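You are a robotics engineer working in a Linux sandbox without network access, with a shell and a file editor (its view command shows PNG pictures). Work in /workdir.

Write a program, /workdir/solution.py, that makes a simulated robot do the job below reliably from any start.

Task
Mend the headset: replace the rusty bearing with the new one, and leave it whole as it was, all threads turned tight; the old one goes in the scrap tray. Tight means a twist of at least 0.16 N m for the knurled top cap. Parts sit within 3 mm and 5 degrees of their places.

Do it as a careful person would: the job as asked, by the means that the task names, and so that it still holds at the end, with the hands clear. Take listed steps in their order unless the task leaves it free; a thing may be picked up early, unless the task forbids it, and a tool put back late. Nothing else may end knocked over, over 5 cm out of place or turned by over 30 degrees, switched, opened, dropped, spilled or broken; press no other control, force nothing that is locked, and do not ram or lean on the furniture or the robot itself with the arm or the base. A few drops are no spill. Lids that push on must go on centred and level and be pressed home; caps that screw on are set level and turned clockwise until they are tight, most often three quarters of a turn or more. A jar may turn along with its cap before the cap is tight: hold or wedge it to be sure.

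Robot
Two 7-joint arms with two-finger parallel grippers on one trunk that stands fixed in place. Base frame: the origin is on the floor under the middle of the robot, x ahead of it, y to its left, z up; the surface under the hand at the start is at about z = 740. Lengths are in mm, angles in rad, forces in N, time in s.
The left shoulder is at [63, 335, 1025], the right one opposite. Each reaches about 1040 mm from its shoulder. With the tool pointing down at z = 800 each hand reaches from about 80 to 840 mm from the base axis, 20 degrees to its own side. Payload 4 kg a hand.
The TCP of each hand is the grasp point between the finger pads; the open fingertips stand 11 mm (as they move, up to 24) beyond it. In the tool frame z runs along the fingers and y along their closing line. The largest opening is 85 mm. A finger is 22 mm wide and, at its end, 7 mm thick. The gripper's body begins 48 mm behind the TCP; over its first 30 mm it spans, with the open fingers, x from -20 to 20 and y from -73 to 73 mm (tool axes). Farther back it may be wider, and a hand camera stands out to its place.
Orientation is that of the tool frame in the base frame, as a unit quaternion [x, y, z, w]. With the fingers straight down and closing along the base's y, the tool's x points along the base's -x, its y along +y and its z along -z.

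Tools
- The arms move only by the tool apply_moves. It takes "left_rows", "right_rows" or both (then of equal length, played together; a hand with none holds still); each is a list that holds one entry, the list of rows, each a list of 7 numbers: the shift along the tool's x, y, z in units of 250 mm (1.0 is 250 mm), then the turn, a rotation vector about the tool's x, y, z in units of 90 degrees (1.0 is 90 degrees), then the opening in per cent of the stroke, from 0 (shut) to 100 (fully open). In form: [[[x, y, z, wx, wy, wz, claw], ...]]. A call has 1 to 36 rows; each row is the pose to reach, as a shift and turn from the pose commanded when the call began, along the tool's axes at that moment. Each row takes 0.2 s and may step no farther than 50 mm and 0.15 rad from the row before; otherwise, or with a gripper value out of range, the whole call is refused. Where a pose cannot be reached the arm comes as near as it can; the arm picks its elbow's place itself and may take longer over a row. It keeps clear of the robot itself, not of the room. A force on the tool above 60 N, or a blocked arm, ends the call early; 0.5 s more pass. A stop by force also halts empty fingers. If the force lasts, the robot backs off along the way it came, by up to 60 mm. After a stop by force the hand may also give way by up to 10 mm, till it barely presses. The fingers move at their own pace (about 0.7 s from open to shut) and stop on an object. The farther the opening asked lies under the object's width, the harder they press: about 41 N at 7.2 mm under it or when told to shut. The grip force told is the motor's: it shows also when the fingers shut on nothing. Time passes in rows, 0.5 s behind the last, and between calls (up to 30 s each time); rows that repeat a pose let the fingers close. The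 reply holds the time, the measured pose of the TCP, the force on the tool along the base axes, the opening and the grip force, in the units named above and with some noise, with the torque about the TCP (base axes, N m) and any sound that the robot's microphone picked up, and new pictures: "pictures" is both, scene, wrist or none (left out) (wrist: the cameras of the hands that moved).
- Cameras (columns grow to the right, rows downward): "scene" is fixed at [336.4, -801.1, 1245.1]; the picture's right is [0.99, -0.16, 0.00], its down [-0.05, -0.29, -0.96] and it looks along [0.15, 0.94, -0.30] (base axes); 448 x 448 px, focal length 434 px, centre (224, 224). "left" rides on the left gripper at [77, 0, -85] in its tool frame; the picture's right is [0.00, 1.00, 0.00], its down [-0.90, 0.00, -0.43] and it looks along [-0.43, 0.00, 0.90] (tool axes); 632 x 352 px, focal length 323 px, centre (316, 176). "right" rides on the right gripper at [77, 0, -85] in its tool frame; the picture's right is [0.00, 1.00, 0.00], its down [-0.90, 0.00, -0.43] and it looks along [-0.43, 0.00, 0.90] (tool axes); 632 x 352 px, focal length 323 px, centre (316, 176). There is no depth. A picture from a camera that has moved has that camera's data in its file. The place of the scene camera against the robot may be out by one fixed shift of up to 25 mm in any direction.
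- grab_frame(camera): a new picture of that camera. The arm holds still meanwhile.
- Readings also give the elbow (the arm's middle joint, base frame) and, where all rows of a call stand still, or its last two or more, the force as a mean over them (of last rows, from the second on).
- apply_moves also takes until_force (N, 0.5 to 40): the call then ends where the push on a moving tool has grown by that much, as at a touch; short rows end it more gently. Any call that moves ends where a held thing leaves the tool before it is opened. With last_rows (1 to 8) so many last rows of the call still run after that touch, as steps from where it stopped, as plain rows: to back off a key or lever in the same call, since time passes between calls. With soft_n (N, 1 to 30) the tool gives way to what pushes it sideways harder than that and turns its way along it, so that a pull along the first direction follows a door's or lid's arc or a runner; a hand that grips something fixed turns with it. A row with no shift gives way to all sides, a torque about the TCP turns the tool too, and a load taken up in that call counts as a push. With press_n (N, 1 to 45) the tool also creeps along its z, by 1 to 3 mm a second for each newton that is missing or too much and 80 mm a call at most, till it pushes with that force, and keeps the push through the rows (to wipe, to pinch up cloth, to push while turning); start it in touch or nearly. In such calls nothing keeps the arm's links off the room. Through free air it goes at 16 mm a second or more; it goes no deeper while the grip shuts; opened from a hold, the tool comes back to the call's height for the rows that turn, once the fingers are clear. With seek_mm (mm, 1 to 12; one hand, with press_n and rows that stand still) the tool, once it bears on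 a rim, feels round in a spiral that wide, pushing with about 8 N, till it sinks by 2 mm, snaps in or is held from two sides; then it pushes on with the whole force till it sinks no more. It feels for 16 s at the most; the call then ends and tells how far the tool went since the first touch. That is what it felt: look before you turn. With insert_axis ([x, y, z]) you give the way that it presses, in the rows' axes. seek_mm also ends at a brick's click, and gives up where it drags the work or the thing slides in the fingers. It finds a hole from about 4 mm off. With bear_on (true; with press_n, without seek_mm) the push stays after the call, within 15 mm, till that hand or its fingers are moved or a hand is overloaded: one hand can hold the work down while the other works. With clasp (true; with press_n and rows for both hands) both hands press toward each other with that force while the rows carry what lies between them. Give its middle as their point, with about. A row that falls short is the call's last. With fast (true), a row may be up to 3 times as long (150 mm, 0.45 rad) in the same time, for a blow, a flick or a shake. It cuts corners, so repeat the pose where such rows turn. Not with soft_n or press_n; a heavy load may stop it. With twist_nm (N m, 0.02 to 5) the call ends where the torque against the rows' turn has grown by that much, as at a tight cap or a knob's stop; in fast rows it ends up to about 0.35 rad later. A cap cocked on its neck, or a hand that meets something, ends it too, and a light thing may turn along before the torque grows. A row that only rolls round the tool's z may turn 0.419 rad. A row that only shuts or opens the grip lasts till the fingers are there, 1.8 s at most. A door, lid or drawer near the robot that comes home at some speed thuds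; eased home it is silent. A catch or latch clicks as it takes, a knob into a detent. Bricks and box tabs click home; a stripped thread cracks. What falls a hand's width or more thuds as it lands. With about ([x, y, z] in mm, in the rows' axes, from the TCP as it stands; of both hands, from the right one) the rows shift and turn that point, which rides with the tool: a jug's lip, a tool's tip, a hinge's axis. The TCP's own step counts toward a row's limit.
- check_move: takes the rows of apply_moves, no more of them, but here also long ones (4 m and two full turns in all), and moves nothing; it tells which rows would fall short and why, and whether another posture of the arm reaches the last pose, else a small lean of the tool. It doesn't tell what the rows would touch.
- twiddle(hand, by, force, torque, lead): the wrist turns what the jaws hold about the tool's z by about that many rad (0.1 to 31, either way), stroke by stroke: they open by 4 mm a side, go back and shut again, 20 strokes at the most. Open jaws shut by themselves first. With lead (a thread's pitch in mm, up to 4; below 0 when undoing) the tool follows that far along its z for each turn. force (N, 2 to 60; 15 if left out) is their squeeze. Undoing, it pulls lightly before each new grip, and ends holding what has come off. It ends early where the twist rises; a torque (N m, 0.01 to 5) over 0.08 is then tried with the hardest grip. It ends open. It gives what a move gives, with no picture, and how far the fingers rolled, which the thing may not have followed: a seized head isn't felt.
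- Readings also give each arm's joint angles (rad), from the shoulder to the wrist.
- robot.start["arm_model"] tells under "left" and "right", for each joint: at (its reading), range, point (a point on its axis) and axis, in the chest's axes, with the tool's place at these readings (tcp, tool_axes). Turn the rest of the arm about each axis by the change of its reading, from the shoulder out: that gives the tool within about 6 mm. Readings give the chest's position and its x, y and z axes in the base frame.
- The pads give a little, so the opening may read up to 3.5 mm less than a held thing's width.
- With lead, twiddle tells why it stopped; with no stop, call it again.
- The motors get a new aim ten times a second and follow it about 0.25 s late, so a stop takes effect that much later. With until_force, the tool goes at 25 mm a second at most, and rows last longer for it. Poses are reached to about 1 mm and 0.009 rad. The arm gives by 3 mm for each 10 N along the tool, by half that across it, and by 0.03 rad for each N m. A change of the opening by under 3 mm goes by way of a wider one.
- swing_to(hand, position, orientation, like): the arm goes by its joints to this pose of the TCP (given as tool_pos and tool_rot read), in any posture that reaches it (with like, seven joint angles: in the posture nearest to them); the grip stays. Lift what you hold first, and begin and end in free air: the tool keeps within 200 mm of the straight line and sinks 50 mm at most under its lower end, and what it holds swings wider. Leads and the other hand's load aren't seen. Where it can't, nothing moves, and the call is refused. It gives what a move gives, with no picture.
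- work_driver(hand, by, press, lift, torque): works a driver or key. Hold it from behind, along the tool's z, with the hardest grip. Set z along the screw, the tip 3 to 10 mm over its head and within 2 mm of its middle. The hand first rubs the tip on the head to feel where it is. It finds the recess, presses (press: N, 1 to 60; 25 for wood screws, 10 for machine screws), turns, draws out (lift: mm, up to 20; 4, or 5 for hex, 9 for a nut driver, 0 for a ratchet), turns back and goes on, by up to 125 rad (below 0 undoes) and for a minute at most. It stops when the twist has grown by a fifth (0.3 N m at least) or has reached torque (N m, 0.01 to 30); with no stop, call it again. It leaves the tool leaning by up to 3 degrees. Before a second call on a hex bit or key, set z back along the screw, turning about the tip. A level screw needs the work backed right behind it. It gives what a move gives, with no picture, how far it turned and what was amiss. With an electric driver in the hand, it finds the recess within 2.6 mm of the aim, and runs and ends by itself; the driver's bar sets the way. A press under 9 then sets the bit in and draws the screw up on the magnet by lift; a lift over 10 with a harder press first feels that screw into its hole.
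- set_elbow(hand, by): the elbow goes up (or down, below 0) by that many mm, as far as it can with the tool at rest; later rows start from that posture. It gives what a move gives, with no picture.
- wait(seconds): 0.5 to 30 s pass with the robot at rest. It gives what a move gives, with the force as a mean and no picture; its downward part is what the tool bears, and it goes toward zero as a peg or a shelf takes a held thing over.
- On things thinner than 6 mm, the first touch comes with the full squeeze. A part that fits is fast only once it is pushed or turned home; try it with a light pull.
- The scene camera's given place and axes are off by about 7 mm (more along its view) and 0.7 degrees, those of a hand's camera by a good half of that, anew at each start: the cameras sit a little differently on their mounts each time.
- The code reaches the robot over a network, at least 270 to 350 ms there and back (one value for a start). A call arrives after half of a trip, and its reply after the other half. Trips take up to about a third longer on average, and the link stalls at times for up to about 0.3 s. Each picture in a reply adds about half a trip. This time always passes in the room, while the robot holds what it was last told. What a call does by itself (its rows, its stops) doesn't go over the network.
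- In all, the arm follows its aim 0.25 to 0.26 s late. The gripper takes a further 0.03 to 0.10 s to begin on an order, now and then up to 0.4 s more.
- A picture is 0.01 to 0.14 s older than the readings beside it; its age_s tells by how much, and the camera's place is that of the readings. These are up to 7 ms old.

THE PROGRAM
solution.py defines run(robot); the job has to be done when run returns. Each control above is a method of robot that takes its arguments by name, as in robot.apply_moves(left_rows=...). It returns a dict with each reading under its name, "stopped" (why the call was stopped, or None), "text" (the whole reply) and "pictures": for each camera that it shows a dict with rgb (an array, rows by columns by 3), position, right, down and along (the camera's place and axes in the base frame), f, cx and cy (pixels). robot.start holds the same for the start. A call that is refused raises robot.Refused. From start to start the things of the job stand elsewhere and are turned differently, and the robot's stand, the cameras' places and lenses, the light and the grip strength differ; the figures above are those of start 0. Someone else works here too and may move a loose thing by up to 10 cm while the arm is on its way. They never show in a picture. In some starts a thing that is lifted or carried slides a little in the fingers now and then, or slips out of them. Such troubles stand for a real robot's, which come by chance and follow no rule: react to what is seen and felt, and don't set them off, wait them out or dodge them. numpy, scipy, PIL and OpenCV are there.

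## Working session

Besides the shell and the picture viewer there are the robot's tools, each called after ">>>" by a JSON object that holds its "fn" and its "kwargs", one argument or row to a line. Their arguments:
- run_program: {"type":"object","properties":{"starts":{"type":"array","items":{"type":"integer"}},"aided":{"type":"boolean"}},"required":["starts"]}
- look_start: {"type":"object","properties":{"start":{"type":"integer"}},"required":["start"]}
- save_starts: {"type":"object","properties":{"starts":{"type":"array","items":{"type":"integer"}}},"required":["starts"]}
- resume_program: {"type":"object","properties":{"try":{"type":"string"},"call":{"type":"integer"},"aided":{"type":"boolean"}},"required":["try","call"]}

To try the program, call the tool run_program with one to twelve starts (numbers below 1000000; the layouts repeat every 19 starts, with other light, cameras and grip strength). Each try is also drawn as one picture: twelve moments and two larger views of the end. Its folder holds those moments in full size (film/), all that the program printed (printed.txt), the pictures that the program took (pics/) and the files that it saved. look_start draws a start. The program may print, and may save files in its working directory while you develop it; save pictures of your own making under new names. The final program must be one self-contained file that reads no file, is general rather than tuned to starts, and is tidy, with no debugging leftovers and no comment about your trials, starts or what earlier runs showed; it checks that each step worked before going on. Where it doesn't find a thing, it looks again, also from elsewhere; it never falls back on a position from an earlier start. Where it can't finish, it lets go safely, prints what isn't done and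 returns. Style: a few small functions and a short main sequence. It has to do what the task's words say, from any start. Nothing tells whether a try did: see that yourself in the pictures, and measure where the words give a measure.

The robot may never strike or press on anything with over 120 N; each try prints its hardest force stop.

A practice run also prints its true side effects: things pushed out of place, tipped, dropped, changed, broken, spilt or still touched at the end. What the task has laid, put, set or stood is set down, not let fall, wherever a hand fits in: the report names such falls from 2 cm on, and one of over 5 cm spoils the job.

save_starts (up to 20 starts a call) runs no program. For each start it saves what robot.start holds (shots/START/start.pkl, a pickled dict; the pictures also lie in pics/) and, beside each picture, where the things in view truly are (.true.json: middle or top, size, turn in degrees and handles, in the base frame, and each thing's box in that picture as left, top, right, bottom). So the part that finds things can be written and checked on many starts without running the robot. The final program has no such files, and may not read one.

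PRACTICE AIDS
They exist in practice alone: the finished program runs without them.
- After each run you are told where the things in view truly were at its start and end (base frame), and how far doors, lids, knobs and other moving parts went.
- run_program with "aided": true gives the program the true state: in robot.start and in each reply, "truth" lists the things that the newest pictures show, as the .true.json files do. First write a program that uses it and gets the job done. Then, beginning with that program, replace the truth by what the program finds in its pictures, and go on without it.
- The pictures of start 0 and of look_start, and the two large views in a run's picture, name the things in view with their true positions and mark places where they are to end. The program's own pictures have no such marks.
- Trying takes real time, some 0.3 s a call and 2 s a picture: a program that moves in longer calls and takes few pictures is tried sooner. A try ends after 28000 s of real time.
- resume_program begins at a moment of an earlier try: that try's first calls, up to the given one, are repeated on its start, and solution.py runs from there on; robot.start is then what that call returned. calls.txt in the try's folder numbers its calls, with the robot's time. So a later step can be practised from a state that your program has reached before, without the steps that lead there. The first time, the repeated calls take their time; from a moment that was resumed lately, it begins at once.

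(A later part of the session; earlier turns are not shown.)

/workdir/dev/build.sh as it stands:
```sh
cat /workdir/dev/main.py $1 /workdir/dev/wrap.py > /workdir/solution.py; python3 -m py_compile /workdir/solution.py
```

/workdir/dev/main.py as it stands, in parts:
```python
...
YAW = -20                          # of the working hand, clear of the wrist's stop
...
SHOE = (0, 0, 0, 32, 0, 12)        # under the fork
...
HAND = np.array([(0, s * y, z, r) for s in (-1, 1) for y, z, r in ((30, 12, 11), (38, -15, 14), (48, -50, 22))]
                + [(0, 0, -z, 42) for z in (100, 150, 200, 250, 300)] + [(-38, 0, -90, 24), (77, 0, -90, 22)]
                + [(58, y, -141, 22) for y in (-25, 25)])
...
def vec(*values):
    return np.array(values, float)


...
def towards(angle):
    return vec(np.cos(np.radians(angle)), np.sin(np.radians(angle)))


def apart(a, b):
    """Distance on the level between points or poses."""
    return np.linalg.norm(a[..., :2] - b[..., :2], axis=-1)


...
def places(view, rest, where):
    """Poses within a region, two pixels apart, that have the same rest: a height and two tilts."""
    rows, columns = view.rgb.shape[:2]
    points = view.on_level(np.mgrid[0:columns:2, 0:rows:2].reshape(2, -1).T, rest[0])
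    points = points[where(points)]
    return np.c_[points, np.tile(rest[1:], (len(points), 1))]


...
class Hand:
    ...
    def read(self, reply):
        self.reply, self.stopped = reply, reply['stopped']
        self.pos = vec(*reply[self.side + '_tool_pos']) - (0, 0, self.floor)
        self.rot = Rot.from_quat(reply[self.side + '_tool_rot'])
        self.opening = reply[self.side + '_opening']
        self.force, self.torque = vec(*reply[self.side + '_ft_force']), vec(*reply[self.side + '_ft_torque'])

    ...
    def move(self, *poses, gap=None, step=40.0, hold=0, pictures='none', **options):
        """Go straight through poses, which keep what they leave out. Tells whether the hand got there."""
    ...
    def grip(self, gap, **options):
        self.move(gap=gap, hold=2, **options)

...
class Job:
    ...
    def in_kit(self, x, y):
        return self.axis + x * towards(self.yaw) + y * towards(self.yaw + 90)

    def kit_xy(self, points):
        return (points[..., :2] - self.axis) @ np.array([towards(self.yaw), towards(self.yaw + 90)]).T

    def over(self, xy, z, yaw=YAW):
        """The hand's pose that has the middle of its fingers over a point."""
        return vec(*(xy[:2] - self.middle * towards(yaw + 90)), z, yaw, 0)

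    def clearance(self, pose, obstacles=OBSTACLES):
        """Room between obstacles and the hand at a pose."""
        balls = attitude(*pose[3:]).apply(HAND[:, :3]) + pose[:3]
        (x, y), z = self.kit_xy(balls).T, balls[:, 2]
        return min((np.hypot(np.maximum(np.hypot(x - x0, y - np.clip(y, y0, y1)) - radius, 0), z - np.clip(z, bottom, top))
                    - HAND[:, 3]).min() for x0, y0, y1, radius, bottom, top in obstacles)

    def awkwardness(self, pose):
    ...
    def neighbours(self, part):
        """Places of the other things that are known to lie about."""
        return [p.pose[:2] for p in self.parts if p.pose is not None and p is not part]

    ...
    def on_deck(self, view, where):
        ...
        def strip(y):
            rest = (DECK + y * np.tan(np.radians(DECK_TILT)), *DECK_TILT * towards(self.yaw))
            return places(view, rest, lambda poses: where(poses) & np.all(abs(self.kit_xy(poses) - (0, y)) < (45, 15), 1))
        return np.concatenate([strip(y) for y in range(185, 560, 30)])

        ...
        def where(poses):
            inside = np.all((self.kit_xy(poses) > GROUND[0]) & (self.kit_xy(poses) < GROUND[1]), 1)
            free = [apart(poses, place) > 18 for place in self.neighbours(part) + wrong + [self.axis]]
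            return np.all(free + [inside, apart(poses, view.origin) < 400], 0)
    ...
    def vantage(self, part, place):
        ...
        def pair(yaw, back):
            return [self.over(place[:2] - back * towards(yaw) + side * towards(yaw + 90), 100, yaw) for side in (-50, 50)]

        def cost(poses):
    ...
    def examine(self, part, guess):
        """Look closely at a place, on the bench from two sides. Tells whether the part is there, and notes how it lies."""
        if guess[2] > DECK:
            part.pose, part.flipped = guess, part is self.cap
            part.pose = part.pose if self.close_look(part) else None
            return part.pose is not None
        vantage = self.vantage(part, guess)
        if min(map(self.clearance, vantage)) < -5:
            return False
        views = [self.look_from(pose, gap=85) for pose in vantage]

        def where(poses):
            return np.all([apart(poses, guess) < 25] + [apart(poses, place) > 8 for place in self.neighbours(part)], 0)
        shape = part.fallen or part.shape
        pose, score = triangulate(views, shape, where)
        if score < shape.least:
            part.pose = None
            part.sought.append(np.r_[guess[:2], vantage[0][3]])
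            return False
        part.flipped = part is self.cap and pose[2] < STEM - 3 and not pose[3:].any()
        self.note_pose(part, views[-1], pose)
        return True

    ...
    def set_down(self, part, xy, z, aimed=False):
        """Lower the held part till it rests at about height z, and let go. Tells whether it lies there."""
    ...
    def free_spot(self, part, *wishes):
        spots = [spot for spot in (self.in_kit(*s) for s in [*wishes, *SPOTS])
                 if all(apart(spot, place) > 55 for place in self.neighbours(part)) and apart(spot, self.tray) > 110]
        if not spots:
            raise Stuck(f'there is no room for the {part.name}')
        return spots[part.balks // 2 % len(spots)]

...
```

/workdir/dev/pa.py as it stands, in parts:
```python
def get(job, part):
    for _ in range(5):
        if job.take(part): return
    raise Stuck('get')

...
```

```bash
cd /workdir; sed -n 761,1100p dev/main.py; cat dev/wrap.py
```

```text
        self.travel(vec(self.axis[0] - 160, -20, 210, -90, 0))
        if hand.move(vec(*hand.goal[:4], 90), hold=1, pictures='wrist') and hand.holds(part):
            self.check_hold(part)
            taking = vec(*self.held_at() + (0, reach(part.width) - part.height - 1, 0), 90, 90)
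            helper.move(taking + (0, 110, 150, 0, -60), taking + (0, 40, 0, 0, 0), gap=part.width + 18)
            helper.move(taking, step=5, until_force=6)
            helper.grip(part.width - 10)
            (hand if helper.holds(part) else helper).grip(part.width + 18)
            hand.shift((0, -60, 0), step=15)
        hand.move(self.over(self.in_kit(-150, -200), 220))
        hand.resync(self.robot.set_elbow(hand='right', by=300), hand.gap)
        if helper.holds(part):
            helper.move(vec(*rest, 200, 90, 0), vec(*rest, 55))
            helper.move(vec(*rest, 15), step=2.5, until_force=3)
            if helper.holds(part):
                part.pose = vec(*rest, STEM * (part is self.cap), 0, 0)
            helper.grip(part.width + 14)
            part.flipped = False
        self.stow_helper()

    # ---- on the bench

    def grasp_for(self, part):
        """The hand's pose to grip a loose part in: clear of all else, and as upright as may be."""
        across = heading(part.pose[3:]) + vec(-90, 90) if part.pose[3:].any() else []
        yaws = self.lugs + vec(180, 0) if part is self.clamp else np.r_[across, YAW - 45 * np.arange(7)]
        things = [SHOE] + [(x, y, y, 21, 0, 20) for x, y in self.kit_xy(np.array(self.neighbours(part) + [self.holder]))
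                           if apart(vec(x, y), self.kit_xy(part.pose)) > 15]
        off_deck = vec(0, 0, 40 * (part.pose[2] > DECK), 0, 0)

        def pose_at(yaw, lean):
            middle = part.pose[:3] + tilt_of(part.pose).apply((0, 0, part.height / 2))
            z = min(part.pose[2], middle[2] - 3)
            slant = np.sin(np.radians(lean))
            tips = vec(*middle[:2] - 13 * slant * towards(yaw), z + 0.1 + 11 * abs(slant))
            tips[2] -= (3 if part is self.cap else 5) if 5 <= z < DECK else 0
            return np.r_[tips - attitude(yaw, lean).apply((0, self.middle, reach(part.width))), yaw, lean]

        def cost(pose):
            missed = sum(np.abs(pose - other)[3:].max() < 10 for other in part.missed)
            crowded = max(4 - self.clearance(pose, things), 0) + max(15 - self.clearance(backed(pose, 50)), 0)
            askew = abs(part.pose[3:] @ towards(pose[3]))
            return self.awkwardness(pose + off_deck) + crowded + 12 * missed + 1.5 * askew
        poses = [pose_at(yaw, lean) for yaw in wrap(yaws, -160) for lean in (0, 15, -15, 28, -28, 40)]
        poses = [pose for pose in poses if self.clearance(pose + off_deck) > -10]
        if not poses:
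            raise Stuck(f'the hand has no room to pick up the {part.name}')
        return min(poses, key=cost)

    def pick_up(self, part):
        """Grip a part that lies loose. Tells whether it is held."""
        hand = self.hand
        if not self.locate(part):
            return False
        grasp = self.grasp_for(part)
        self.travel(backed(grasp, 50), gap=part.width + 14)
        if hand.move(grasp, step=5, until_force=8):
            hand.settle(grasp)
        if not (np.linalg.norm(hand.pos - grasp[:3]) < 7 and self.close_on(part, part.pose)):
            part.missed.append(grasp)
            hand.grip(part.width + 14)
        hand.move(backed(hand.goal, 50), step=20)
        return hand.holds(part)

    def set_down(self, part, xy, z, aimed=False):
        """Lower the held part till it rests at about height z, and let go. Tells whether it lies there."""
        hand = self.hand
        hover = z + 15 + max(STEM * (part is self.cap), self.overhang(part)) + abs(self.held_tilt) / 4
        self.travel(self.carrying(part, xy, hover), hold=1, pictures='wrist' if aimed else 'none')
        if aimed and hand.holds(part):
            self.check_hold(part)
        if hand.holds(part):
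            hand.move(self.carrying(part, xy, hover - 4), self.carrying(part, xy, z - 14), step=(5, 3), until_force=3)
        if self.holds_above(part, z + max(11, self.overhang(part) + 4) + abs(self.held_tilt) / 6):
            part.balks += 1
            self.check_hold(part)
            return False
        if not hand.holds(part):
            return False
        part.pose = vec(*self.held_at()[:2], z, 0, 0)
        hand.grip(part.width + 12)
        hand.shift((0, 0, 50), hold=1, pictures='wrist')
        return self.confirm(part, hand.view())

    def shed(self, part):
        """Lay down a part that has twisted in the fingers, to be picked up anew."""
        hand, spot = self.hand, self.free_spot(part)
        self.travel(self.over(spot, LOW))
        hand.move(self.over(spot, 15), step=3, until_force=3)
        hand.grip(part.width + 25)
        hand.shift((0, 0, 50))
        part.pose = vec(*spot, 0, 0, 0)

    def free_spot(self, part, *wishes):
        spots = [spot for spot in (self.in_kit(*s) for s in [*wishes, *SPOTS])
                 if all(apart(spot, place) > 55 for place in self.neighbours(part)) and apart(spot, self.tray) > 110]
        if not spots:
            raise Stuck(f'there is no room for the {part.name}')
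        return spots[part.balks // 2 % len(spots)]

    def park(self, part):
        """Put the held part by: the cap in its holder, the cover on a spacer, where its rim can be gripped deep."""
        if part is self.cap:
            done = self.set_down(part, self.holder, HOLDER_TOP, aimed=True)
            self.middle = self.held[1] if done and not self.held_tilt else self.middle
            return done
        if part is self.cover and abs(self.held_tilt) < 20 and not np.any(self.gold.pose[2:]):
            return self.set_down(part, self.gold.pose, 6, aimed=True)
        return self.set_down(part, self.free_spot(part), 0)

    def find_tray(self):
        self.look_from(self.over(self.tray - 45 * towards(self.yaw) - 105 * towards(self.yaw + 90), 170))
        self.tray = self.look_for('scrap tray', spot_tray)

    def scrap(self, part):
        """Lay the held part in the near half of the tray. Tells whether it is seen to lie there."""
        place = self.tray + 20 * towards(heading(SHOULDER[:2] - self.tray))
        laid = self.set_down(part, place, TRAY_FLOOR)
        self.find_tray()
        return laid and apart(part.pose, self.tray) < 30

    # ---- at the steerer

    def probe(self, yaw):
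        """Lower the fingertips along the steerer till they touch, and give the height of what they are on."""
        hand = self.hand
        if abs(hand.opening - FEELER) > 1.2:
            hand.grip(FEELER + 15)
            hand.grip(FEELER)
        opening = hand.opening
        hand.move(self.over(self.axis, 210 + reach(FEELER), yaw), step=4, until_force=5)
        wedged = hand.opening > opening + 0.8
        return hand.pos[2] - reach(FEELER) + 2.3 * wedged

    def feel_top(self, part):
        """Press on whatever is uppermost round the steerer, and give its height."""
        hand, yaw = self.hand, -90 if part is self.clamp else YAW
        view = self.look_from(self.over(self.axis, HIGH + 2, yaw), gap=FEELER)
        if self.follow_kit(view):
            view = self.look_from(self.over(self.axis, HIGH + 2, yaw))
        top = self.probe(yaw)
        if top > part.top + 2 + THREAD * (part is self.cap):  # a finger may only have grazed the steerer
            hand.move(self.over(self.axis, hand.goal[2] + 4, yaw))
            top = self.probe(yaw)
        if part is self.clamp and top > part.top - 2.5:
            self.lugs = lug_heading(view, vec(*self.axis, top - part.height, 0, 0))
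        return top

    def straddle(self, part, tips):
        """Open the fingers, which rest on the part, and lower them round it till their tips are at a height."""
        hand = self.hand
        yaw = wrap(self.lugs + 180, -160) if part is self.clamp else YAW
        pose = self.over(self.axis, tips + reach(part.width), wrap(yaw + 180, -160) if abs(yaw + 160) > 150 else yaw)
        hand.shift((0, 0, 2), gap=part.width + 14, hold=2)
        hand.move(raised(pose, hand.goal[2]))
        if hand.move(pose, step=5, until_force=8):
            hand.settle(pose)

    def clear_steerer(self, part):
        self.hand.grip(part.width + 14)
        self.hand.move(raised(self.hand.goal, HIGH), step=20)

    def lift_off(self):
        return self.hand.move(raised(self.hand.goal, HIGH), step=5, until_force=20)

    def take_off(self, part, top):
        """Lift a part, whose top has been felt at a height, off the steerer. Tells whether it is held."""
        top = part.top if top < part.top + 2.5 else top
        self.straddle(part, top - part.bite)
        part.flipped = False
        gripped = self.unscrew() if part is self.cap else self.close_on(part, vec(*self.axis, top - part.height, 0, 0))
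        if gripped and self.lift_off():
            return self.hand.holds(part)
        self.clear_steerer(part)
        return False

    def unscrew(self):
        """Undo the cap by a turn and a half at a time. Tells whether it has come off and is held."""
        hand, cap = self.hand, self.cap
        for turns in range(5):
            reply = self.robot.twiddle(hand='right', by=-9.4, lead=-1.0, force=30)
            hand.resync(reply, gap=cap.width - 10)
            if hand.holds(cap):
                self.note_hold(cap, vec(*self.axis, hand.pos[2] - reach(cap.width) + 2, 0, 0))
                return True
            hand.move(self.over(self.axis, cap.top - cap.bite + reach(cap.width)), gap=cap.width + 14)
            hand.settle(hand.goal)
        return False

    def moment(self):
        """The torque on the hand about the middle of the held part."""
        return self.hand.torque - np.cross((self.held_at() - self.hand.pos) / 1000, self.hand.force)

    def enter(self, part, rim):
        """Ease the held part past the top of the steerer, stepping toward the side on which it bears on that."""
        hand, aim = self.hand, self.axis
        inside = rim - (THREAD / 2 + 0.3 if part is self.cap else 8)
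        hand.move(self.carrying(part, aim, rim + 3), step=5, hold=3, until_force=4)
        unloaded = self.moment()
        for tries in range(1, 10):
            hand.move(self.carrying(part, aim, inside - 4), step=1.2, until_force=2.5)
            if self.holds_above(part, inside):
                hand.stay(6, press_n=4)
            if not self.holds_above(part, inside):
                return hand.holds(part)
            if part is self.cap:  # its stem is too thin for the torque to tell, so go round in a spiral
                aim = self.axis + 0.5 * np.sqrt(tries) * towards(137.5 * tries)
            else:
                aim = self.held_at()[:2] + 0.7 * towards(heading(self.moment() - unloaded) + 90)
            hand.move(self.carrying(part, aim, rim + 3), hold=1)
        return False

    def put_on(self, part):
        """Thread the held part over the steerer, down to its seat. Tells whether it sits there."""
        hand, is_cap = self.hand, part is self.cap
        rim, seat = STEERER_TOP + STEM * is_cap, part.seat + THREAD * is_cap
        self.look_from(raised(self.carrying(part, self.axis, rim + 15), HIGH))
        if not hand.holds(part):
            return False
        self.check_hold(part)
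        if abs(self.held_tilt) > 5:
            return False
        entered, deep = self.enter(part, rim), seat + max(10, self.overhang(part) + 6)
        for enough in (seat + 1, deep, deep):
            if entered and self.holds_above(part, enough):
                hand.move(self.carrying(part, self.held_at(), seat - 3), step=4, until_force=4 if is_cap else 9)
        if not entered or self.holds_above(part, deep):
            if hand.holds(part) and self.lift_off():
                self.park(part)
            return False
        set_down = hand.holds(part)
        self.clear_steerer(part)
        seated = abs(self.feel_top(part) - seat - part.height) < 2
        self.clear_steerer(part)
        return set_down and seated

    def take(self, part):
        """Get hold of a part: where it is known to lie, or on the steerer, or wherever it has fallen."""
        if self.hand.opening > self.hand.gap + 2 and self.clearance(self.hand.goal) > 0:
            self.shed(part)
        if part.pose is None:
            top = self.feel_top(part)
            if top > part.top - 2.5:
                return self.take_off(part, top)
            self.clear_steerer(part)
        return self.pick_up(part)

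    def bring(self, part, place):
        """Take a part from wherever it is and place it, starting over when it is lost or doesn't go."""
        for _ in range(16):
            if not (self.hand.holds(part) or self.take(part)):
                continue
            if abs(self.held_tilt) > 5 and (part.flipped or place != self.park):
                self.park(part)
            elif part.flipped:
                self.turn_over(part)
            elif place(part):
                return
        raise Stuck(f'the {part.name} could not be put in its place')

    def square_clamp(self):
        """Turn the clamp on the steerer till its lugs point as they did at first."""
        hand, clamp = self.hand, self.clamp
        for allowed in (1.5, 1.5, 2, 2.5, 3, 3.5):
            self.feel_top(clamp)
            error = wrap(self.lugs_home - self.lugs)
            if abs(error) > allowed:
                self.straddle(clamp, clamp.seat + 5)
                hand.grip(clamp.width - 10)
                hand.move(hand.goal + (0, 0, 0, error, 0), hold=1)
            self.clear_steerer(clamp)
            if abs(error) <= allowed:
                return
        raise Stuck('the clamp could not be turned into line')

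    def is_tight(self):
        """Twist the cap, which is between the fingers, and tell whether it stands the twist asked for."""
        hand = self.hand
        hand.grip(0)
        yaw = hand.goal[3]
        hand.move(hand.goal + (0, 0, 0, -30, 0), twist_nm=TIGHT * 1.25)
        return bool(hand.stopped) and hand.holds(self.cap) and yaw - hand.goal[3] < 20

    def tighten(self):
        """Screw the cap down till it is home and tight; one that has jammed on the way is put on anew."""
        hand, cap, stopped = self.hand, self.cap, False
        for _ in range(12):
            top = self.feel_top(cap)
            home = abs(top - cap.top) < 1.3
            if top < cap.top - 2.5 or (stopped and not home):
                self.bring(cap, self.put_on)
                stopped = False
                continue
            self.straddle(cap, cap.seat + 2 if stopped else max(top - 11, cap.seat + 3))
            tight = stopped and self.is_tight()
            if not stopped:
                hand.resync(self.robot.twiddle(hand='right', by=9.4, lead=1.0, force=20, torque=TIGHT * 1.55))
            stopped = not stopped and bool(hand.stopped)
            self.clear_steerer(cap)
            if tight:
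                return
        raise Stuck('the top cap could not be tightened')

    def withdraw(self):
        """Set down whatever is still held, and take the hand clear of the work."""
        for part in self.parts:
            if part.pose is None and self.hand.holds(part) and self.clearance(self.hand.goal) > 0:
                self.set_down(part, self.free_spot(part), 0)
        self.hand.grip(max(self.hand.gap, 60))
        if self.axis is not None:
            self.travel(self.over(self.in_kit(*LANE), HIGH + 80))


def run(robot):
    job = Job(robot)
    steps = [('find the kit', job.survey, ())]
    steps += [(f'take off the {part.name}', job.bring, (part, job.park)) for part in [job.cap] + job.stack[::-1]]
    steps += [('find the scrap tray', job.find_tray, ()), ('scrap the rusty bearing', job.bring, (job.rusty, job.scrap))]
    steps += [(f'put on the {part.name}', job.bring, (part, job.put_on)) for part in [job.new] + job.stack]
    steps += [('square the clamp', job.square_clamp, ()), ('put on the top cap', job.bring, (job.cap, job.put_on)),
              ('tighten the top cap', job.tighten, ())]
    for done, (_, step, arguments) in enumerate(steps):
        try:
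            step(*arguments)
        except (Stuck, robot.Refused) as trouble:
            print(f'Stopped, as {trouble}. Not done:', ', '.join(name for name, *_ in steps[done:]))
            break
    job.withdraw()


# ================= practice logging =================
import pickle as _pk, traceback as _tb
_LOG = []
_F = open('trace.txt', 'w')
_DEPTH = [0]
def _fmt(v):
    if isinstance(v, Part): return v.name
    if isinstance(v, np.ndarray): return str(np.round(v, 1).tolist())
    if isinstance(v, (float, np.floating)): return f'{v:.2f}'
    if isinstance(v, (list, tuple)): return '(' + ','.join(_fmt(x) for x in v[:6]) + ')'
    if isinstance(v, (View, Shape)) or callable(v): return getattr(v, '__name__', getattr(v, 'colour', 'view'))
    return str(v)
def _say(*a):
    print(' ' * _DEPTH[0] + ' '.join(str(x) for x in a), file=_F, flush=True)
class _Spy:
    def __init__(s, robot): s._r = robot; s.start = robot.start; s.Refused = robot.Refused; s.t = 0; s.n = 0
    def __getattr__(s, name):
        f = getattr(s._r, name)
        def call(**k):
            r = f(**k); s.n += 1
            s.t = r.get('t', s.t); s.last = r
            if 'right_tool_pos' in r:
                ex = [l for l in r['text'].split('\n') if l and not l.startswith(('left', 'chest', 'right', 't:', 'stopped', 'stops so', 'picture', 'truth'))]
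                opts = {a: b for a, b in k.items() if not a.endswith('rows') and a not in ('pictures', 'insert_axis')}
                sd = 'left' if 'left_rows' in k else 'right'
                _, ac, al = Rot.from_quat(r[sd + '_tool_rot']).as_matrix().T; yw = heading(ac) - 90
                rv = vec(wrap(yw, -160), heading((-al[2], -al[:2] @ towards(yw))))
                _say(f"#{s.n} t{s.t}", 'L' if sd == 'left' else '', name[:5] if name != 'apply_moves' else '', ' '.join(f'{a[:7]}={b}' for a, b in opts.items()), _fmt(np.array(r[sd + '_tool_pos']) - (0, 0, 752)), _fmt(rv), 'F', round(float(np.linalg.norm(r[sd + '_ft_force'])), 1), ('Tz %s' % r[sd + '_ft_torque'][2]) if abs(r[sd + '_ft_torque'][2]) > .08 else '', 'op', r[sd + '_opening'], 'j1', r[sd + '_joint angles'][0], (r['stopped'] or '').replace('the force on the tool changed by as much as was asked', 'TOUCH').split('; the commanded')[0].replace('stopped in ', '').replace('(right hand)', '')[:90], str(ex)[:200] if ex else '', f'PIC{len(_LOG)}' if r.get('pictures') else '')
            for cam, p in (r.get('pictures') or {}).items():
                _LOG.append(dict(n=s.n, t=s.t, pic=p, pos=r.get('right_tool_pos'), rot=r.get('right_tool_rot'), opening=r.get('right_opening'), truth=r.get('truth'), ctx=list(_CTX)))
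            return r
        return call
_CTX = []
_KEY = {'top cap': 'top cap', 'clamp': 'clamp', 'orange spacer': 'orange', 'gold spacer': 'gold', 'dust cover': 'dust', 'compression ring': 'compression', 'rusty bearing': 'rusty', 'new bearing': 'new bearing'}
def _true(r, part):
    for t in r.get('truth') or []:
        if _KEY[part.name] in t['name'] and 'centre' in t: return f"{t['centre'][:2]} z{t['foot_top_z'][0] - 752:.0f}..{t['foot_top_z'][1] - 752:.0f} yaw {t['yaw']} tilt {t['tilt']}"
def _trace(owner, name):
    f = getattr(owner, name) if owner else globals()[name]
    def g(*a, **k):
        args = a[1:] if owner else a
        label = name + '(' + ','.join(_fmt(x) for x in args)[:90] + ')'
        if owner:
            _CTX.append(label)
            if name not in ('follow_kit', 'confirm', 'check_hold', 'guess'): _say('>', label)
        _DEPTH[0] += 1
        try: r = f(*a, **k)
        finally:
            _DEPTH[0] -= 1
            if owner: _CTX.pop()
        if r is not None and not (name == 'follow_kit' and not r) and not (name == 'detect' and _CTX and _CTX[-1].startswith(('examine', 'follow'))): _say('<', name if owner else label, '=', _fmt(r))
        if name in ('examine', 'confirm'): _say('  pose', _fmt(a[1].pose), 'flipped', a[1].flipped, 'TRUE', _true(a[0].robot.last, a[1]))
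        if name == 'feel_top' and a[1].name == 'clamp': _say('  lugs', _fmt(a[0].lugs), 'home', _fmt(a[0].lugs_home))
        if name == 'straddle' and _CTX and _CTX[-1].startswith('square'): _BRIEF.append(f'square({a[0].lugs_home - a[0].lugs:.1f})')
        if name == 'check_hold': _say('  held', _fmt(a[0].held), 'tilt', _fmt(a[0].held_tilt))
        if name in ('turn_over', 'examine'): _BRIEF.append(f'{name}({a[1].name})={r}')
        if owner and name in ('take_off', 'pick_up', 'park', 'scrap', 'put_on', 'enter') and not r: _BRIEF.append(f'{name}({a[1].name})@{a[0].robot.t:.0f}')
        if owner and name in ('calibrate', 'sight_cap'): _say('mount', _fmt(a[0].hand.mount), 'floor', a[0].hand.floor, 'axis', _fmt(a[0].axis), 'yaw', _fmt(a[0].yaw), 'lugs', _fmt(getattr(a[0], 'lugs', None))); _META.update(mount=a[0].hand.mount, floor=a[0].hand.floor, axis=a[0].axis)
        return r
    g.__name__ = name
    setattr(owner, name, g) if owner else globals().__setitem__(name, g)
_BRIEF = []; _META = {}
for _n, _v in list(vars(Job).items()):
    if callable(_v) and _n not in ('__init__', 'in_kit', 'kit_xy', 'over', 'clearance', 'awkwardness', 'detour', 'route', 'approach', 'grasp_for', 'vantage', 'travel', 'look_from', 'carrying', 'solve_mount', 'note_hold', 'set_axis', 'neighbours', 'note_pose', 'rests', 'free_spot', 'clear_steerer', 'lift_off', 'close_on', 'held_at', 'holds_above', 'take', 'probe', 'stow_helper', 'spot_holder', 'spot_cap', 'on_deck', 'moment', 'overhang', 'close_look'): _trace(Job, _n)
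for _n in ('triangulate',): _trace(None, _n)
_run = run
def run(robot):
    spy = _Spy(robot)
    try: _run(spy)
    except Exception: print(_tb.format_exc()[-900:])
    finally:
        print('t', spy.t, 'retries:', ' '.join(_BRIEF))
        _pk.dump((_META, _LOG), open('log.pkl', 'wb'))
```

```bash
cd /workdir; python3 - <<'E'
s=open('dev/main.py').read()
def rep(a,b):
    global s
    assert s.count(a)==1,a
    s=s.replace(a,b)
rep('''        """Look closely at a place, on the bench from two sides. Tells whether the part is there, and notes how it lies."""''',
'''        """Look closely at a place, from two sides if on the bench. Tells whether the part is there, and notes how."""''')
rep('''            return places(view, rest, lambda poses: where(poses) & np.all(abs(self.kit_xy(poses) - (0, y)) < (45, 15), 1))
''','''            poses = places(view, rest, where)
            return poses[np.all(abs(self.kit_xy(poses) - (0, y)) < (45, 15), 1)]
''')
rep('''        return min((np.hypot(np.maximum(np.hypot(x - x0, y - np.clip(y, y0, y1)) - radius, 0), z - np.clip(z, bottom, top))
                    - HAND[:, 3]).min() for x0, y0, y1, radius, bottom, top in obstacles)
''','''
        def room(x0, y0, y1, radius, bottom, top):
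            beside = np.maximum(np.hypot(x - x0, y - np.clip(y, y0, y1)) - radius, 0)
            return (np.hypot(beside, z - np.clip(z, bottom, top)) - HAND[:, 3]).min()
        return min(room(*obstacle) for obstacle in obstacles)
''')
rep('''        for turns in range(5):''','''        for _ in range(5):''')
rep('''                self.set_down(part, self.free_spot(part), 0)
        self.hand.grip(max(self.hand.gap, 60))''','''                with contextlib.suppress(Stuck, self.robot.Refused):
                    self.set_down(part, self.free_spot(part), 0)
        self.hand.grip(max(self.hand.gap, 60))''')
open('dev/main.py','w').write(s)
E
awk 'length>120{print FILENAME": "FNR": "length}' dev/main.py; python3 -m pyflakes dev/main.py 2>&1 | head; cp dev/main.py dev/v9.py; sh dev/build.sh; df -h /workdir | tail -1; free -m | head -2
```

```text
dev/main.py: 560: 121
dev/main.py: 677: 122
dev/main.py: 1083: 121
python3.13: No module named pyflakes
/dev/vda        252G  2.8G   79G   4% /
               total        used        free      shared  buff/cache   available
Mem:            3984         333        2573          13        1310        3651
```

```bash
cd /workdir; python3 - <<'E'
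s=open('dev/main.py').read()
def rep(a,b):
    global s
    assert s.count(a)==1,a
    s=s.replace(a,b)
rep('''            return [self.over(place[:2] - back * towards(yaw) + side * towards(yaw + 90), 100, yaw) for side in (-50, 50)]
''','''            middle = place[:2] - back * towards(yaw)
            return [self.over(middle + side * towards(yaw + 90), 100, yaw) for side in (-50, 50)]
''')
rep('''        things = [SHOE] + [(x, y, y, 21, 0, 20) for x, y in self.kit_xy(np.array(self.neighbours(part) + [self.holder]))
                           if apart(vec(x, y), self.kit_xy(part.pose)) > 15]
''','''        others = self.kit_xy(np.array(self.neighbours(part) + [self.holder]))
        things = [SHOE] + [(x, y, y, 21, 0, 20) for x, y in others[apart(others, self.kit_xy(part.pose)) > 15]]
''') if False else None
rep('''    steps += [('find the scrap tray', job.find_tray, ()), ('scrap the rusty bearing', job.bring, (job.rusty, job.scrap))]
''','''    steps += [('find the tray', job.find_tray, ()), ('scrap the rusty bearing', job.bring, (job.rusty, job.scrap))]
''')
open('dev/main.py','w').write(s)
E
awk 'length>120{print FILENAME": "FNR": "$0}' dev/main.py
```

```text
dev/main.py: 560:             hand.move(self.over(self.holder[:2] + self.in_kit(x, y) - self.axis, z, YAW + yaw), hold=2, pictures='wrist')
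```

```bash
cd /workdir; python3 - <<'E'
s=open('dev/main.py').read()
def rep(a,b):
    global s
    assert s.count(a)==1,a
    s=s.replace(a,b)
rep('''            hand.move(self.over(self.holder[:2] + self.in_kit(x, y) - self.axis, z, YAW + yaw), hold=2, pictures='wrist')
''','''            place = self.holder[:2] + self.in_kit(x, y) - self.axis
            hand.move(self.over(place, z, YAW + yaw), hold=2, pictures='wrist')
''')
open('dev/main.py','w').write(s)
E
awk 'length>120{print FILENAME": "FNR": "$0}' dev/main.py; cp dev/main.py dev/v9.py; sh dev/build.sh; diff dev/v8.py dev/main.py | cut -c1-160
```

```text
465,466c465,469
<         return min((np.hypot(np.maximum(np.hypot(x - x0, y - np.clip(y, y0, y1)) - radius, 0), z - np.clip(z, bottom, top))
<                     - HAND[:, 3]).min() for x0, y0, y1, radius, bottom, top in obstacles)
---
> 
>         def room(x0, y0, y1, radius, bottom, top):
>             beside = np.maximum(np.hypot(x - x0, y - np.clip(y, y0, y1)) - radius, 0)
>             return (np.hypot(beside, z - np.clip(z, bottom, top)) - HAND[:, 3]).min()
>         return min(room(*obstacle) for obstacle in obstacles)
557c560,561
<             hand.move(self.over(self.holder[:2] + self.in_kit(x, y) - self.axis, z, YAW + yaw), hold=2, pictures='wrist')
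---
>             place = self.holder[:2] + self.in_kit(x, y) - self.axis
>             hand.move(self.over(place, z, YAW + yaw), hold=2, pictures='wrist')
653c657,658
<             return places(view, rest, lambda poses: where(poses) & np.all(abs(self.kit_xy(poses) - (0, y)) < (45, 15), 1))
---
>             poses = places(view, rest, where)
>             return poses[np.all(abs(self.kit_xy(poses) - (0, y)) < (45, 15), 1)]
673c678,679
<             return [self.over(place[:2] - back * towards(yaw) + side * towards(yaw + 90), 100, yaw) for side in (-50, 50)]
---
>             middle = place[:2] - back * towards(yaw)
>             return [self.over(middle + side * towards(yaw + 90), 100, yaw) for side in (-50, 50)]
682c688
<         """Look closely at a place, on the bench from two sides. Tells whether the part is there, and notes how it lies."""
---
>         """Look closely at a place, from two sides if on the bench. Tells whether the part is there, and notes how."""
940c946
<         for turns in range(5):
---
>         for _ in range(5):
1068c1074,1075
<                 self.set_down(part, self.free_spot(part), 0)
---
>                 with contextlib.suppress(Stuck, self.robot.Refused):
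>                     self.set_down(part, self.free_spot(part), 0)
1078c1085
<     steps += [('find the scrap tray', job.find_tray, ()), ('scrap the rusty bearing', job.bring, (job.rusty, job.scrap))]
---
>     steps += [('find the tray', job.find_tray, ()), ('scrap the rusty bearing', job.bring, (job.rusty, job.scrap))]
```

>>> {"fn": "run_program", "kwargs": {
  "starts": [132,133,134,135,137,139,141,142,143,144,145,146]
}}

```text
start 132: the program ran to its end; ended at 849 s after 260 calls; force stops 0; side effects: none; picture: runs/040_start132/film.png
truly, at the start (base frame, mm): new bearing middle [416.0, -220.0, 765.0], turned -90.0 degrees; black dust cover middle [601.0, -90.0, 982.0], turned -90.0 degrees; gold steerer spacer middle [601.0, -90.0, 993.0], turned -90.0 degrees; orange steerer spacer middle [601.0, -90.0, 1003.0], turned -90.0 degrees; teal collar clamp middle [601.0, -83.0, 1019.0], turned -90.0 degrees; knurled top cap middle [601.0, -90.0, 1031.0], turned -90.0 degrees; rusty bearing middle [601.0, -90.0, 972.0], turned -90.0 degrees; scrap tray top [431.0, 250.0, 756.0], turned 90.0 degrees; purple scooter frame middle [601.0, 213.0, 890.0], turned -90.0 degrees; scrap tray middle [431.0, 250.0, 764.0], turned -90.0 degrees
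truly, at the end (base frame, mm): new bearing middle [601.0, -90.0, 972.0], turned -88.0 degrees; black dust cover middle [601.0, -89.0, 982.0], turned -91.0 degrees; gold steerer spacer middle [601.0, -89.0, 993.0], turned -89.0 degrees; orange steerer spacer middle [601.0, -89.0, 1003.0], turned -89.0 degrees; teal collar clamp middle [601.0, -84.0, 1019.0], turned -90.0 degrees; knurled top cap middle [601.0, -90.0, 1031.0], turned -89.0 degrees; rusty bearing middle [423.0, 235.0, 759.0], turned -90.0 degrees; scrap tray top [431.0, 250.0, 756.0], turned 90.0 degrees; purple scooter frame middle [601.0, 213.0, 890.0], turned -90.0 degrees
t 848.5 retries: examine(new bearing)=True

start 133: the program ran to its end; ended at 924 s after 317 calls; force stops 0; side effects: none; picture: runs/040_start133/film.png
truly, at the start (base frame, mm): new bearing middle [416.0, -220.0, 765.0], turned -90.0 degrees; black dust cover middle [601.0, -89.0, 982.0], turned -90.0 degrees; gold steerer spacer middle [601.0, -89.0, 993.0], turned -90.0 degrees; orange steerer spacer middle [601.0, -89.0, 1003.0], turned -90.0 degrees; teal collar clamp middle [601.0, -83.0, 1019.0], turned -90.0 degrees; knurled top cap middle [601.0, -89.0, 1031.0], turned -90.0 degrees; rusty bearing middle [601.0, -89.0, 972.0], turned -90.0 degrees; scrap tray top [431.0, 250.0, 756.0], turned 90.0 degrees; purple scooter frame middle [601.0, 213.0, 890.0], turned -90.0 degrees; scrap tray middle [431.0, 250.0, 764.0], turned -90.0 degrees
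truly, at the end (base frame, mm): new bearing middle [601.0, -90.0, 972.0], turned -88.0 degrees; black dust cover middle [601.0, -89.0, 982.0], turned -45.0 degrees; gold steerer spacer middle [601.0, -89.0, 993.0], turned -89.0 degrees; orange steerer spacer middle [601.0, -90.0, 1003.0], turned -90.0 degrees; teal collar clamp middle [601.0, -83.0, 1019.0], turned -87.0 degrees; knurled top cap middle [601.0, -89.0, 1031.0], turned -87.0 degrees; rusty bearing middle [423.0, 235.0, 759.0], turned -90.0 degrees; scrap tray top [431.0, 250.0, 756.0], turned 90.0 degrees; purple scooter frame middle [601.0, 213.0, 890.0], turned -90.0 degrees
t 923.5 retries: examine(new bearing)=True square(1.5) square(2.4)

start 134: the program ran to its end; ended at 898 s after 287 calls; force stops 0; side effects: none; picture: runs/040_start134/film.png
truly, at the start (base frame, mm): new bearing middle [366.0, -270.0, 765.0], turned -90.0 degrees; black dust cover middle [551.0, -140.0, 982.0], turned -90.0 degrees; gold steerer spacer middle [551.0, -140.0, 993.0], turned -90.0 degrees; orange steerer spacer middle [551.0, -140.0, 1003.0], turned -90.0 degrees; teal collar clamp middle [551.0, -133.0, 1019.0], turned -90.0 degrees; knurled top cap middle [551.0, -140.0, 1031.0], turned -90.0 degrees; rusty bearing middle [551.0, -140.0, 972.0], turned -90.0 degrees; scrap tray top [381.0, 200.0, 756.0], turned 90.0 degrees; purple scooter frame middle [551.0, 163.0, 890.0], turned -90.0 degrees; scrap tray middle [381.0, 200.0, 764.0], turned -90.0 degrees; headset kit board middle [466.0, 30.0, 800.0], turned -90.0 degrees
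truly, at the end (base frame, mm): new bearing middle [551.0, -139.0, 972.0], turned -88.0 degrees; black dust cover middle [551.0, -140.0, 982.0], turned -89.0 degrees; gold steerer spacer middle [551.0, -140.0, 993.0], turned -89.0 degrees; orange steerer spacer middle [551.0, -140.0, 1003.0], turned -80.0 degrees; teal collar clamp middle [551.0, -133.0, 1019.0], turned -91.0 degrees; knurled top cap middle [551.0, -140.0, 1031.0], turned -94.0 degrees; rusty bearing middle [372.0, 186.0, 759.0], turned -88.0 degrees; scrap tray top [381.0, 200.0, 756.0], turned 90.0 degrees; purple scooter frame middle [551.0, 163.0, 890.0], turned -90.0 degrees
t 897.7 retries: examine(new bearing)=True

start 135: the program ran to its end; ended at 898 s after 285 calls; force stops 0; side effects: none; picture: runs/040_start135/film.png
truly, at the start (base frame, mm): new bearing middle [366.0, -220.0, 765.0], turned -90.0 degrees; black dust cover middle [551.0, -89.0, 982.0], turned -90.0 degrees; gold steerer spacer middle [551.0, -89.0, 993.0], turned -90.0 degrees; orange steerer spacer middle [551.0, -89.0, 1003.0], turned -90.0 degrees; teal collar clamp middle [551.0, -83.0, 1019.0], turned -90.0 degrees; knurled top cap middle [551.0, -89.0, 1031.0], turned -90.0 degrees; rusty bearing middle [551.0, -89.0, 972.0], turned -90.0 degrees; scrap tray top [381.0, 250.0, 756.0], turned 90.0 degrees; purple scooter frame middle [551.0, 213.0, 890.0], turned -90.0 degrees; scrap tray middle [381.0, 250.0, 764.0], turned -90.0 degrees; headset kit board middle [466.0, 80.0, 800.0], turned -90.0 degrees
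truly, at the end (base frame, mm): new bearing middle [551.0, -90.0, 972.0], turned -89.0 degrees; black dust cover middle [551.0, -89.0, 982.0], turned -89.0 degrees; gold steerer spacer middle [551.0, -89.0, 993.0], turned -90.0 degrees; orange steerer spacer middle [551.0, -90.0, 1003.0], turned -80.0 degrees; teal collar clamp middle [551.0, -83.0, 1019.0], turned -92.0 degrees; knurled top cap middle [551.0, -89.0, 1031.0], turned -88.0 degrees; rusty bearing middle [374.0, 234.0, 759.0], turned -89.0 degrees; scrap tray top [381.0, 250.0, 756.0], turned 90.0 degrees; purple scooter frame middle [551.0, 213.0, 890.0], turned -90.0 degrees
t 898.1 retries: examine(new bearing)=True

start 137: the program ran to its end; ended at 970 s after 343 calls; force stops 0; side effects: none; picture: runs/040_start137/film.png
truly, at the start (base frame, mm): new bearing middle [416.0, -170.0, 765.0], turned -90.0 degrees; black dust cover middle [601.0, -40.0, 982.0], turned -90.0 degrees; gold steerer spacer middle [601.0, -40.0, 993.0], turned -90.0 degrees; orange steerer spacer middle [601.0, -40.0, 1003.0], turned -90.0 degrees; teal collar clamp middle [601.0, -33.0, 1019.0], turned -90.0 degrees; knurled top cap middle [601.0, -40.0, 1031.0], turned -90.0 degrees; rusty bearing middle [601.0, -40.0, 972.0], turned -90.0 degrees; scrap tray top [431.0, 300.0, 756.0], turned 90.0 degrees; purple scooter frame middle [601.0, 263.0, 890.0], turned -90.0 degrees
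truly, at the end (base frame, mm): new bearing middle [601.0, -40.0, 972.0], turned -85.0 degrees; black dust cover middle [601.0, -40.0, 982.0], turned -90.0 degrees; gold steerer spacer middle [601.0, -40.0, 993.0], turned -88.0 degrees; orange steerer spacer middle [601.0, -40.0, 1003.0], turned -90.0 degrees; teal collar clamp middle [601.0, -34.0, 1019.0], turned -90.0 degrees; knurled top cap middle [601.0, -40.0, 1031.0], turned -90.0 degrees; rusty bearing middle [423.0, 284.0, 759.0], turned -89.0 degrees; scrap tray top [431.0, 300.0, 756.0], turned 90.0 degrees; purple scooter frame middle [601.0, 263.0, 890.0], turned -90.0 degrees
t 969.6 retries: examine(new bearing)=True examine(orange spacer)=False examine(orange spacer)=True

start 139: the program ran to its end; ended at 930 s after 306 calls; force stops 0; side effects: none; picture: runs/040_start139/film.png
truly, at the start (base frame, mm): new bearing middle [316.0, -170.0, 765.0], turned -90.0 degrees; black dust cover middle [501.0, -40.0, 982.0], turned -90.0 degrees; gold steerer spacer middle [501.0, -40.0, 993.0], turned -90.0 degrees; orange steerer spacer middle [501.0, -40.0, 1003.0], turned -90.0 degrees; teal collar clamp middle [501.0, -33.0, 1019.0], turned -90.0 degrees; knurled top cap middle [501.0, -40.0, 1031.0], turned -90.0 degrees; rusty bearing middle [501.0, -40.0, 972.0], turned -90.0 degrees; scrap tray top [331.0, 300.0, 756.0], turned 90.0 degrees; purple scooter frame middle [501.0, 263.0, 890.0], turned -90.0 degrees; headset kit board middle [416.0, 130.0, 800.0], turned -90.0 degrees; scrap tray middle [331.0, 300.0, 764.0], turned -90.0 degrees
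truly, at the end (base frame, mm): new bearing middle [501.0, -40.0, 972.0], turned -89.0 degrees; black dust cover middle [500.0, -40.0, 982.0], turned -90.0 degrees; gold steerer spacer middle [501.0, -40.0, 993.0], turned -89.0 degrees; orange steerer spacer middle [501.0, -40.0, 1003.0], turned -89.0 degrees; teal collar clamp middle [501.0, -34.0, 1019.0], turned -89.0 degrees; knurled top cap middle [501.0, -40.0, 1031.0], turned -90.0 degrees; rusty bearing middle [326.0, 284.0, 759.0], turned -89.0 degrees; scrap tray top [331.0, 300.0, 756.0], turned 90.0 degrees; purple scooter frame middle [501.0, 263.0, 890.0], turned -90.0 degrees
t 930.2 retries: examine(new bearing)=True

start 141: the program ran to its end; ended at 880 s after 278 calls; force stops 0; side effects: none; picture: runs/040_start141/film.png
truly, at the start (base frame, mm): new bearing middle [316.0, -170.0, 765.0], turned -90.0 degrees; black dust cover middle [501.0, -40.0, 982.0], turned -90.0 degrees; gold steerer spacer middle [501.0, -40.0, 993.0], turned -90.0 degrees; orange steerer spacer middle [501.0, -40.0, 1003.0], turned -90.0 degrees; teal collar clamp middle [501.0, -33.0, 1019.0], turned -90.0 degrees; knurled top cap middle [501.0, -40.0, 1031.0], turned -90.0 degrees; rusty bearing middle [501.0, -40.0, 972.0], turned -90.0 degrees; scrap tray top [331.0, 300.0, 756.0], turned 90.0 degrees; purple scooter frame middle [501.0, 263.0, 890.0], turned -90.0 degrees; headset kit board middle [416.0, 130.0, 800.0], turned -90.0 degrees; scrap tray middle [331.0, 300.0, 764.0], turned -90.0 degrees
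truly, at the end (base frame, mm): new bearing middle [501.0, -40.0, 972.0], turned -88.0 degrees; black dust cover middle [501.0, -39.0, 982.0], turned -90.0 degrees; gold steerer spacer middle [501.0, -40.0, 993.0], turned -90.0 degrees; orange steerer spacer middle [501.0, -40.0, 1003.0], turned -90.0 degrees; teal collar clamp middle [501.0, -34.0, 1019.0], turned -91.0 degrees; knurled top cap middle [501.0, -40.0, 1031.0], turned -88.0 degrees; rusty bearing middle [324.0, 285.0, 759.0], turned -89.0 degrees; scrap tray top [331.0, 300.0, 756.0], turned 90.0 degrees; purple scooter frame middle [501.0, 263.0, 890.0], turned -90.0 degrees
t 879.5 retries: examine(new bearing)=True

start 142: the program ran to its end; ended at 851 s after 271 calls; force stops 0; side effects: none; picture: runs/040_start142/film.png
truly, at the start (base frame, mm): new bearing middle [316.0, -170.0, 765.0], turned -90.0 degrees; black dust cover middle [501.0, -40.0, 982.0], turned -90.0 degrees; gold steerer spacer middle [501.0, -40.0, 993.0], turned -90.0 degrees; orange steerer spacer middle [501.0, -40.0, 1003.0], turned -90.0 degrees; teal collar clamp middle [501.0, -33.0, 1019.0], turned -90.0 degrees; knurled top cap middle [501.0, -40.0, 1031.0], turned -90.0 degrees; rusty bearing middle [501.0, -40.0, 972.0], turned -90.0 degrees; scrap tray top [331.0, 300.0, 756.0], turned 90.0 degrees; purple scooter frame middle [501.0, 263.0, 890.0], turned -90.0 degrees
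truly, at the end (base frame, mm): new bearing middle [501.0, -39.0, 972.0], turned -88.0 degrees; black dust cover middle [501.0, -40.0, 982.0], turned -88.0 degrees; gold steerer spacer middle [501.0, -40.0, 993.0], turned -87.0 degrees; orange steerer spacer middle [501.0, -40.0, 1003.0], turned -89.0 degrees; teal collar clamp middle [501.0, -33.0, 1019.0], turned -91.0 degrees; knurled top cap middle [501.0, -40.0, 1031.0], turned -88.0 degrees; rusty bearing middle [326.0, 285.0, 759.0], turned -90.0 degrees; scrap tray top [331.0, 300.0, 756.0], turned 90.0 degrees; purple scooter frame middle [501.0, 263.0, 890.0], turned -90.0 degrees
t 850.7 retries: examine(new bearing)=True

start 143: the program ran to its end; ended at 936 s after 304 calls; force stops 0; side effects: none; picture: runs/040_start143/film.png
truly, at the start (base frame, mm): new bearing middle [316.0, -120.0, 765.0], turned -90.0 degrees; black dust cover middle [501.0, 10.0, 982.0], turned -90.0 degrees; gold steerer spacer middle [501.0, 10.0, 993.0], turned -90.0 degrees; orange steerer spacer middle [501.0, 10.0, 1003.0], turned -90.0 degrees; teal collar clamp middle [501.0, 17.0, 1019.0], turned -90.0 degrees; knurled top cap middle [501.0, 10.0, 1031.0], turned -90.0 degrees; rusty bearing middle [501.0, 10.0, 972.0], turned -90.0 degrees; scrap tray top [331.0, 350.0, 756.0], turned 90.0 degrees; purple scooter frame middle [501.0, 313.0, 890.0], turned -90.0 degrees
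truly, at the end (base frame, mm): new bearing middle [501.0, 11.0, 972.0], turned -87.0 degrees; black dust cover middle [501.0, 10.0, 982.0], turned -81.0 degrees; gold steerer spacer middle [501.0, 10.0, 993.0], turned -81.0 degrees; orange steerer spacer middle [501.0, 10.0, 1003.0], turned -81.0 degrees; teal collar clamp middle [501.0, 17.0, 1019.0], turned -91.0 degrees; knurled top cap middle [501.0, 10.0, 1031.0], turned -89.0 degrees; rusty bearing middle [325.0, 333.0, 759.0], turned 34.0 degrees; scrap tray top [331.0, 350.0, 756.0], turned 90.0 degrees; purple scooter frame middle [501.0, 313.0, 890.0], turned -90.0 degrees
t 935.8 retries: examine(new bearing)=True scrap(rusty bearing)@434 examine(rusty bearing)=True

start 144: the program ran to its end; ended at 970 s after 322 calls; force stops 0; side effects: none; picture: runs/040_start144/film.png
truly, at the start (base frame, mm): new bearing middle [316.0, -170.0, 765.0], turned -90.0 degrees; black dust cover middle [501.0, -39.0, 982.0], turned -90.0 degrees; gold steerer spacer middle [501.0, -39.0, 993.0], turned -90.0 degrees; orange steerer spacer middle [501.0, -39.0, 1003.0], turned -90.0 degrees; teal collar clamp middle [501.0, -33.0, 1019.0], turned -90.0 degrees; knurled top cap middle [501.0, -39.0, 1031.0], turned -90.0 degrees; rusty bearing middle [501.0, -39.0, 972.0], turned -90.0 degrees; scrap tray top [331.0, 300.0, 756.0], turned 90.0 degrees; purple scooter frame middle [501.0, 263.0, 890.0], turned -90.0 degrees; headset kit board middle [416.0, 130.0, 800.0], turned -90.0 degrees; scrap tray middle [331.0, 300.0, 764.0], turned -90.0 degrees
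truly, at the end (base frame, mm): new bearing middle [501.0, -40.0, 972.0], turned -88.0 degrees; black dust cover middle [501.0, -40.0, 982.0], turned -78.0 degrees; gold steerer spacer middle [501.0, -39.0, 993.0], turned -89.0 degrees; orange steerer spacer middle [501.0, -39.0, 1003.0], turned -78.0 degrees; teal collar clamp middle [501.0, -33.0, 1019.0], turned -91.0 degrees; knurled top cap middle [501.0, -39.0, 1031.0], turned -92.0 degrees; rusty bearing middle [324.0, 285.0, 759.0], turned -90.0 degrees; scrap tray top [331.0, 300.0, 756.0], turned 90.0 degrees; purple scooter frame middle [501.0, 263.0, 890.0], turned -90.0 degrees
t 969.8 retries: examine(new bearing)=True park(top cap)@248 examine(top cap)=True turn_over(top cap)=None

start 145: the program ran to its end; ended at 898 s after 286 calls; force stops 0; side effects: none; picture: runs/040_start145/film.png
truly, at the start (base frame, mm): new bearing middle [466.0, -220.0, 765.0], turned -90.0 degrees; black dust cover middle [651.0, -90.0, 982.0], turned -90.0 degrees; gold steerer spacer middle [651.0, -90.0, 993.0], turned -90.0 degrees; orange steerer spacer middle [651.0, -90.0, 1003.0], turned -90.0 degrees; teal collar clamp middle [651.0, -83.0, 1019.0], turned -90.0 degrees; knurled top cap middle [651.0, -90.0, 1031.0], turned -90.0 degrees; rusty bearing middle [651.0, -90.0, 972.0], turned -90.0 degrees; scrap tray top [481.0, 250.0, 756.0], turned 90.0 degrees; purple scooter frame middle [651.0, 213.0, 890.0], turned -90.0 degrees
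truly, at the end (base frame, mm): new bearing middle [651.0, -89.0, 972.0], turned -88.0 degrees; black dust cover middle [651.0, -89.0, 982.0], turned -89.0 degrees; gold steerer spacer middle [651.0, -90.0, 993.0], turned -89.0 degrees; orange steerer spacer middle [651.0, -90.0, 1003.0], turned -89.0 degrees; teal collar clamp middle [651.0, -83.0, 1019.0], turned -91.0 degrees; knurled top cap middle [651.0, -90.0, 1031.0], turned -89.0 degrees; rusty bearing middle [472.0, 238.0, 759.0], turned -89.0 degrees; scrap tray top [481.0, 250.0, 756.0], turned 90.0 degrees; purple scooter frame middle [651.0, 213.0, 890.0], turned -90.0 degrees
t 897.9 retries: examine(new bearing)=True

start 146: the program ran to its end; ended at 900 s after 301 calls; force stops 0; side effects: none; picture: runs/040_start146/film.png
truly, at the start (base frame, mm): new bearing middle [416.0, -220.0, 765.0], turned -90.0 degrees; black dust cover middle [601.0, -90.0, 982.0], turned -90.0 degrees; gold steerer spacer middle [601.0, -90.0, 993.0], turned -90.0 degrees; orange steerer spacer middle [601.0, -90.0, 1003.0], turned -90.0 degrees; teal collar clamp middle [601.0, -83.0, 1019.0], turned -90.0 degrees; knurled top cap middle [601.0, -90.0, 1031.0], turned -90.0 degrees; rusty bearing middle [601.0, -90.0, 972.0], turned -90.0 degrees; scrap tray top [431.0, 250.0, 756.0], turned 90.0 degrees; purple scooter frame middle [601.0, 213.0, 890.0], turned -90.0 degrees; scrap tray middle [431.0, 250.0, 764.0], turned -90.0 degrees
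truly, at the end (base frame, mm): new bearing middle [601.0, -90.0, 972.0], turned -87.0 degrees; black dust cover middle [601.0, -89.0, 982.0], turned -75.0 degrees; gold steerer spacer middle [601.0, -90.0, 993.0], turned -82.0 degrees; orange steerer spacer middle [601.0, -89.0, 1003.0], turned -89.0 degrees; teal collar clamp middle [601.0, -83.0, 1019.0], turned -91.0 degrees; knurled top cap middle [601.0, -90.0, 1031.0], turned -90.0 degrees; rusty bearing middle [423.0, 235.0, 759.0], turned -89.0 degrees; scrap tray top [431.0, 250.0, 756.0], turned 90.0 degrees; purple scooter frame middle [601.0, 213.0, 890.0], turned -90.0 degrees
t 899.7 retries: examine(new bearing)=True park(clamp)@270
```

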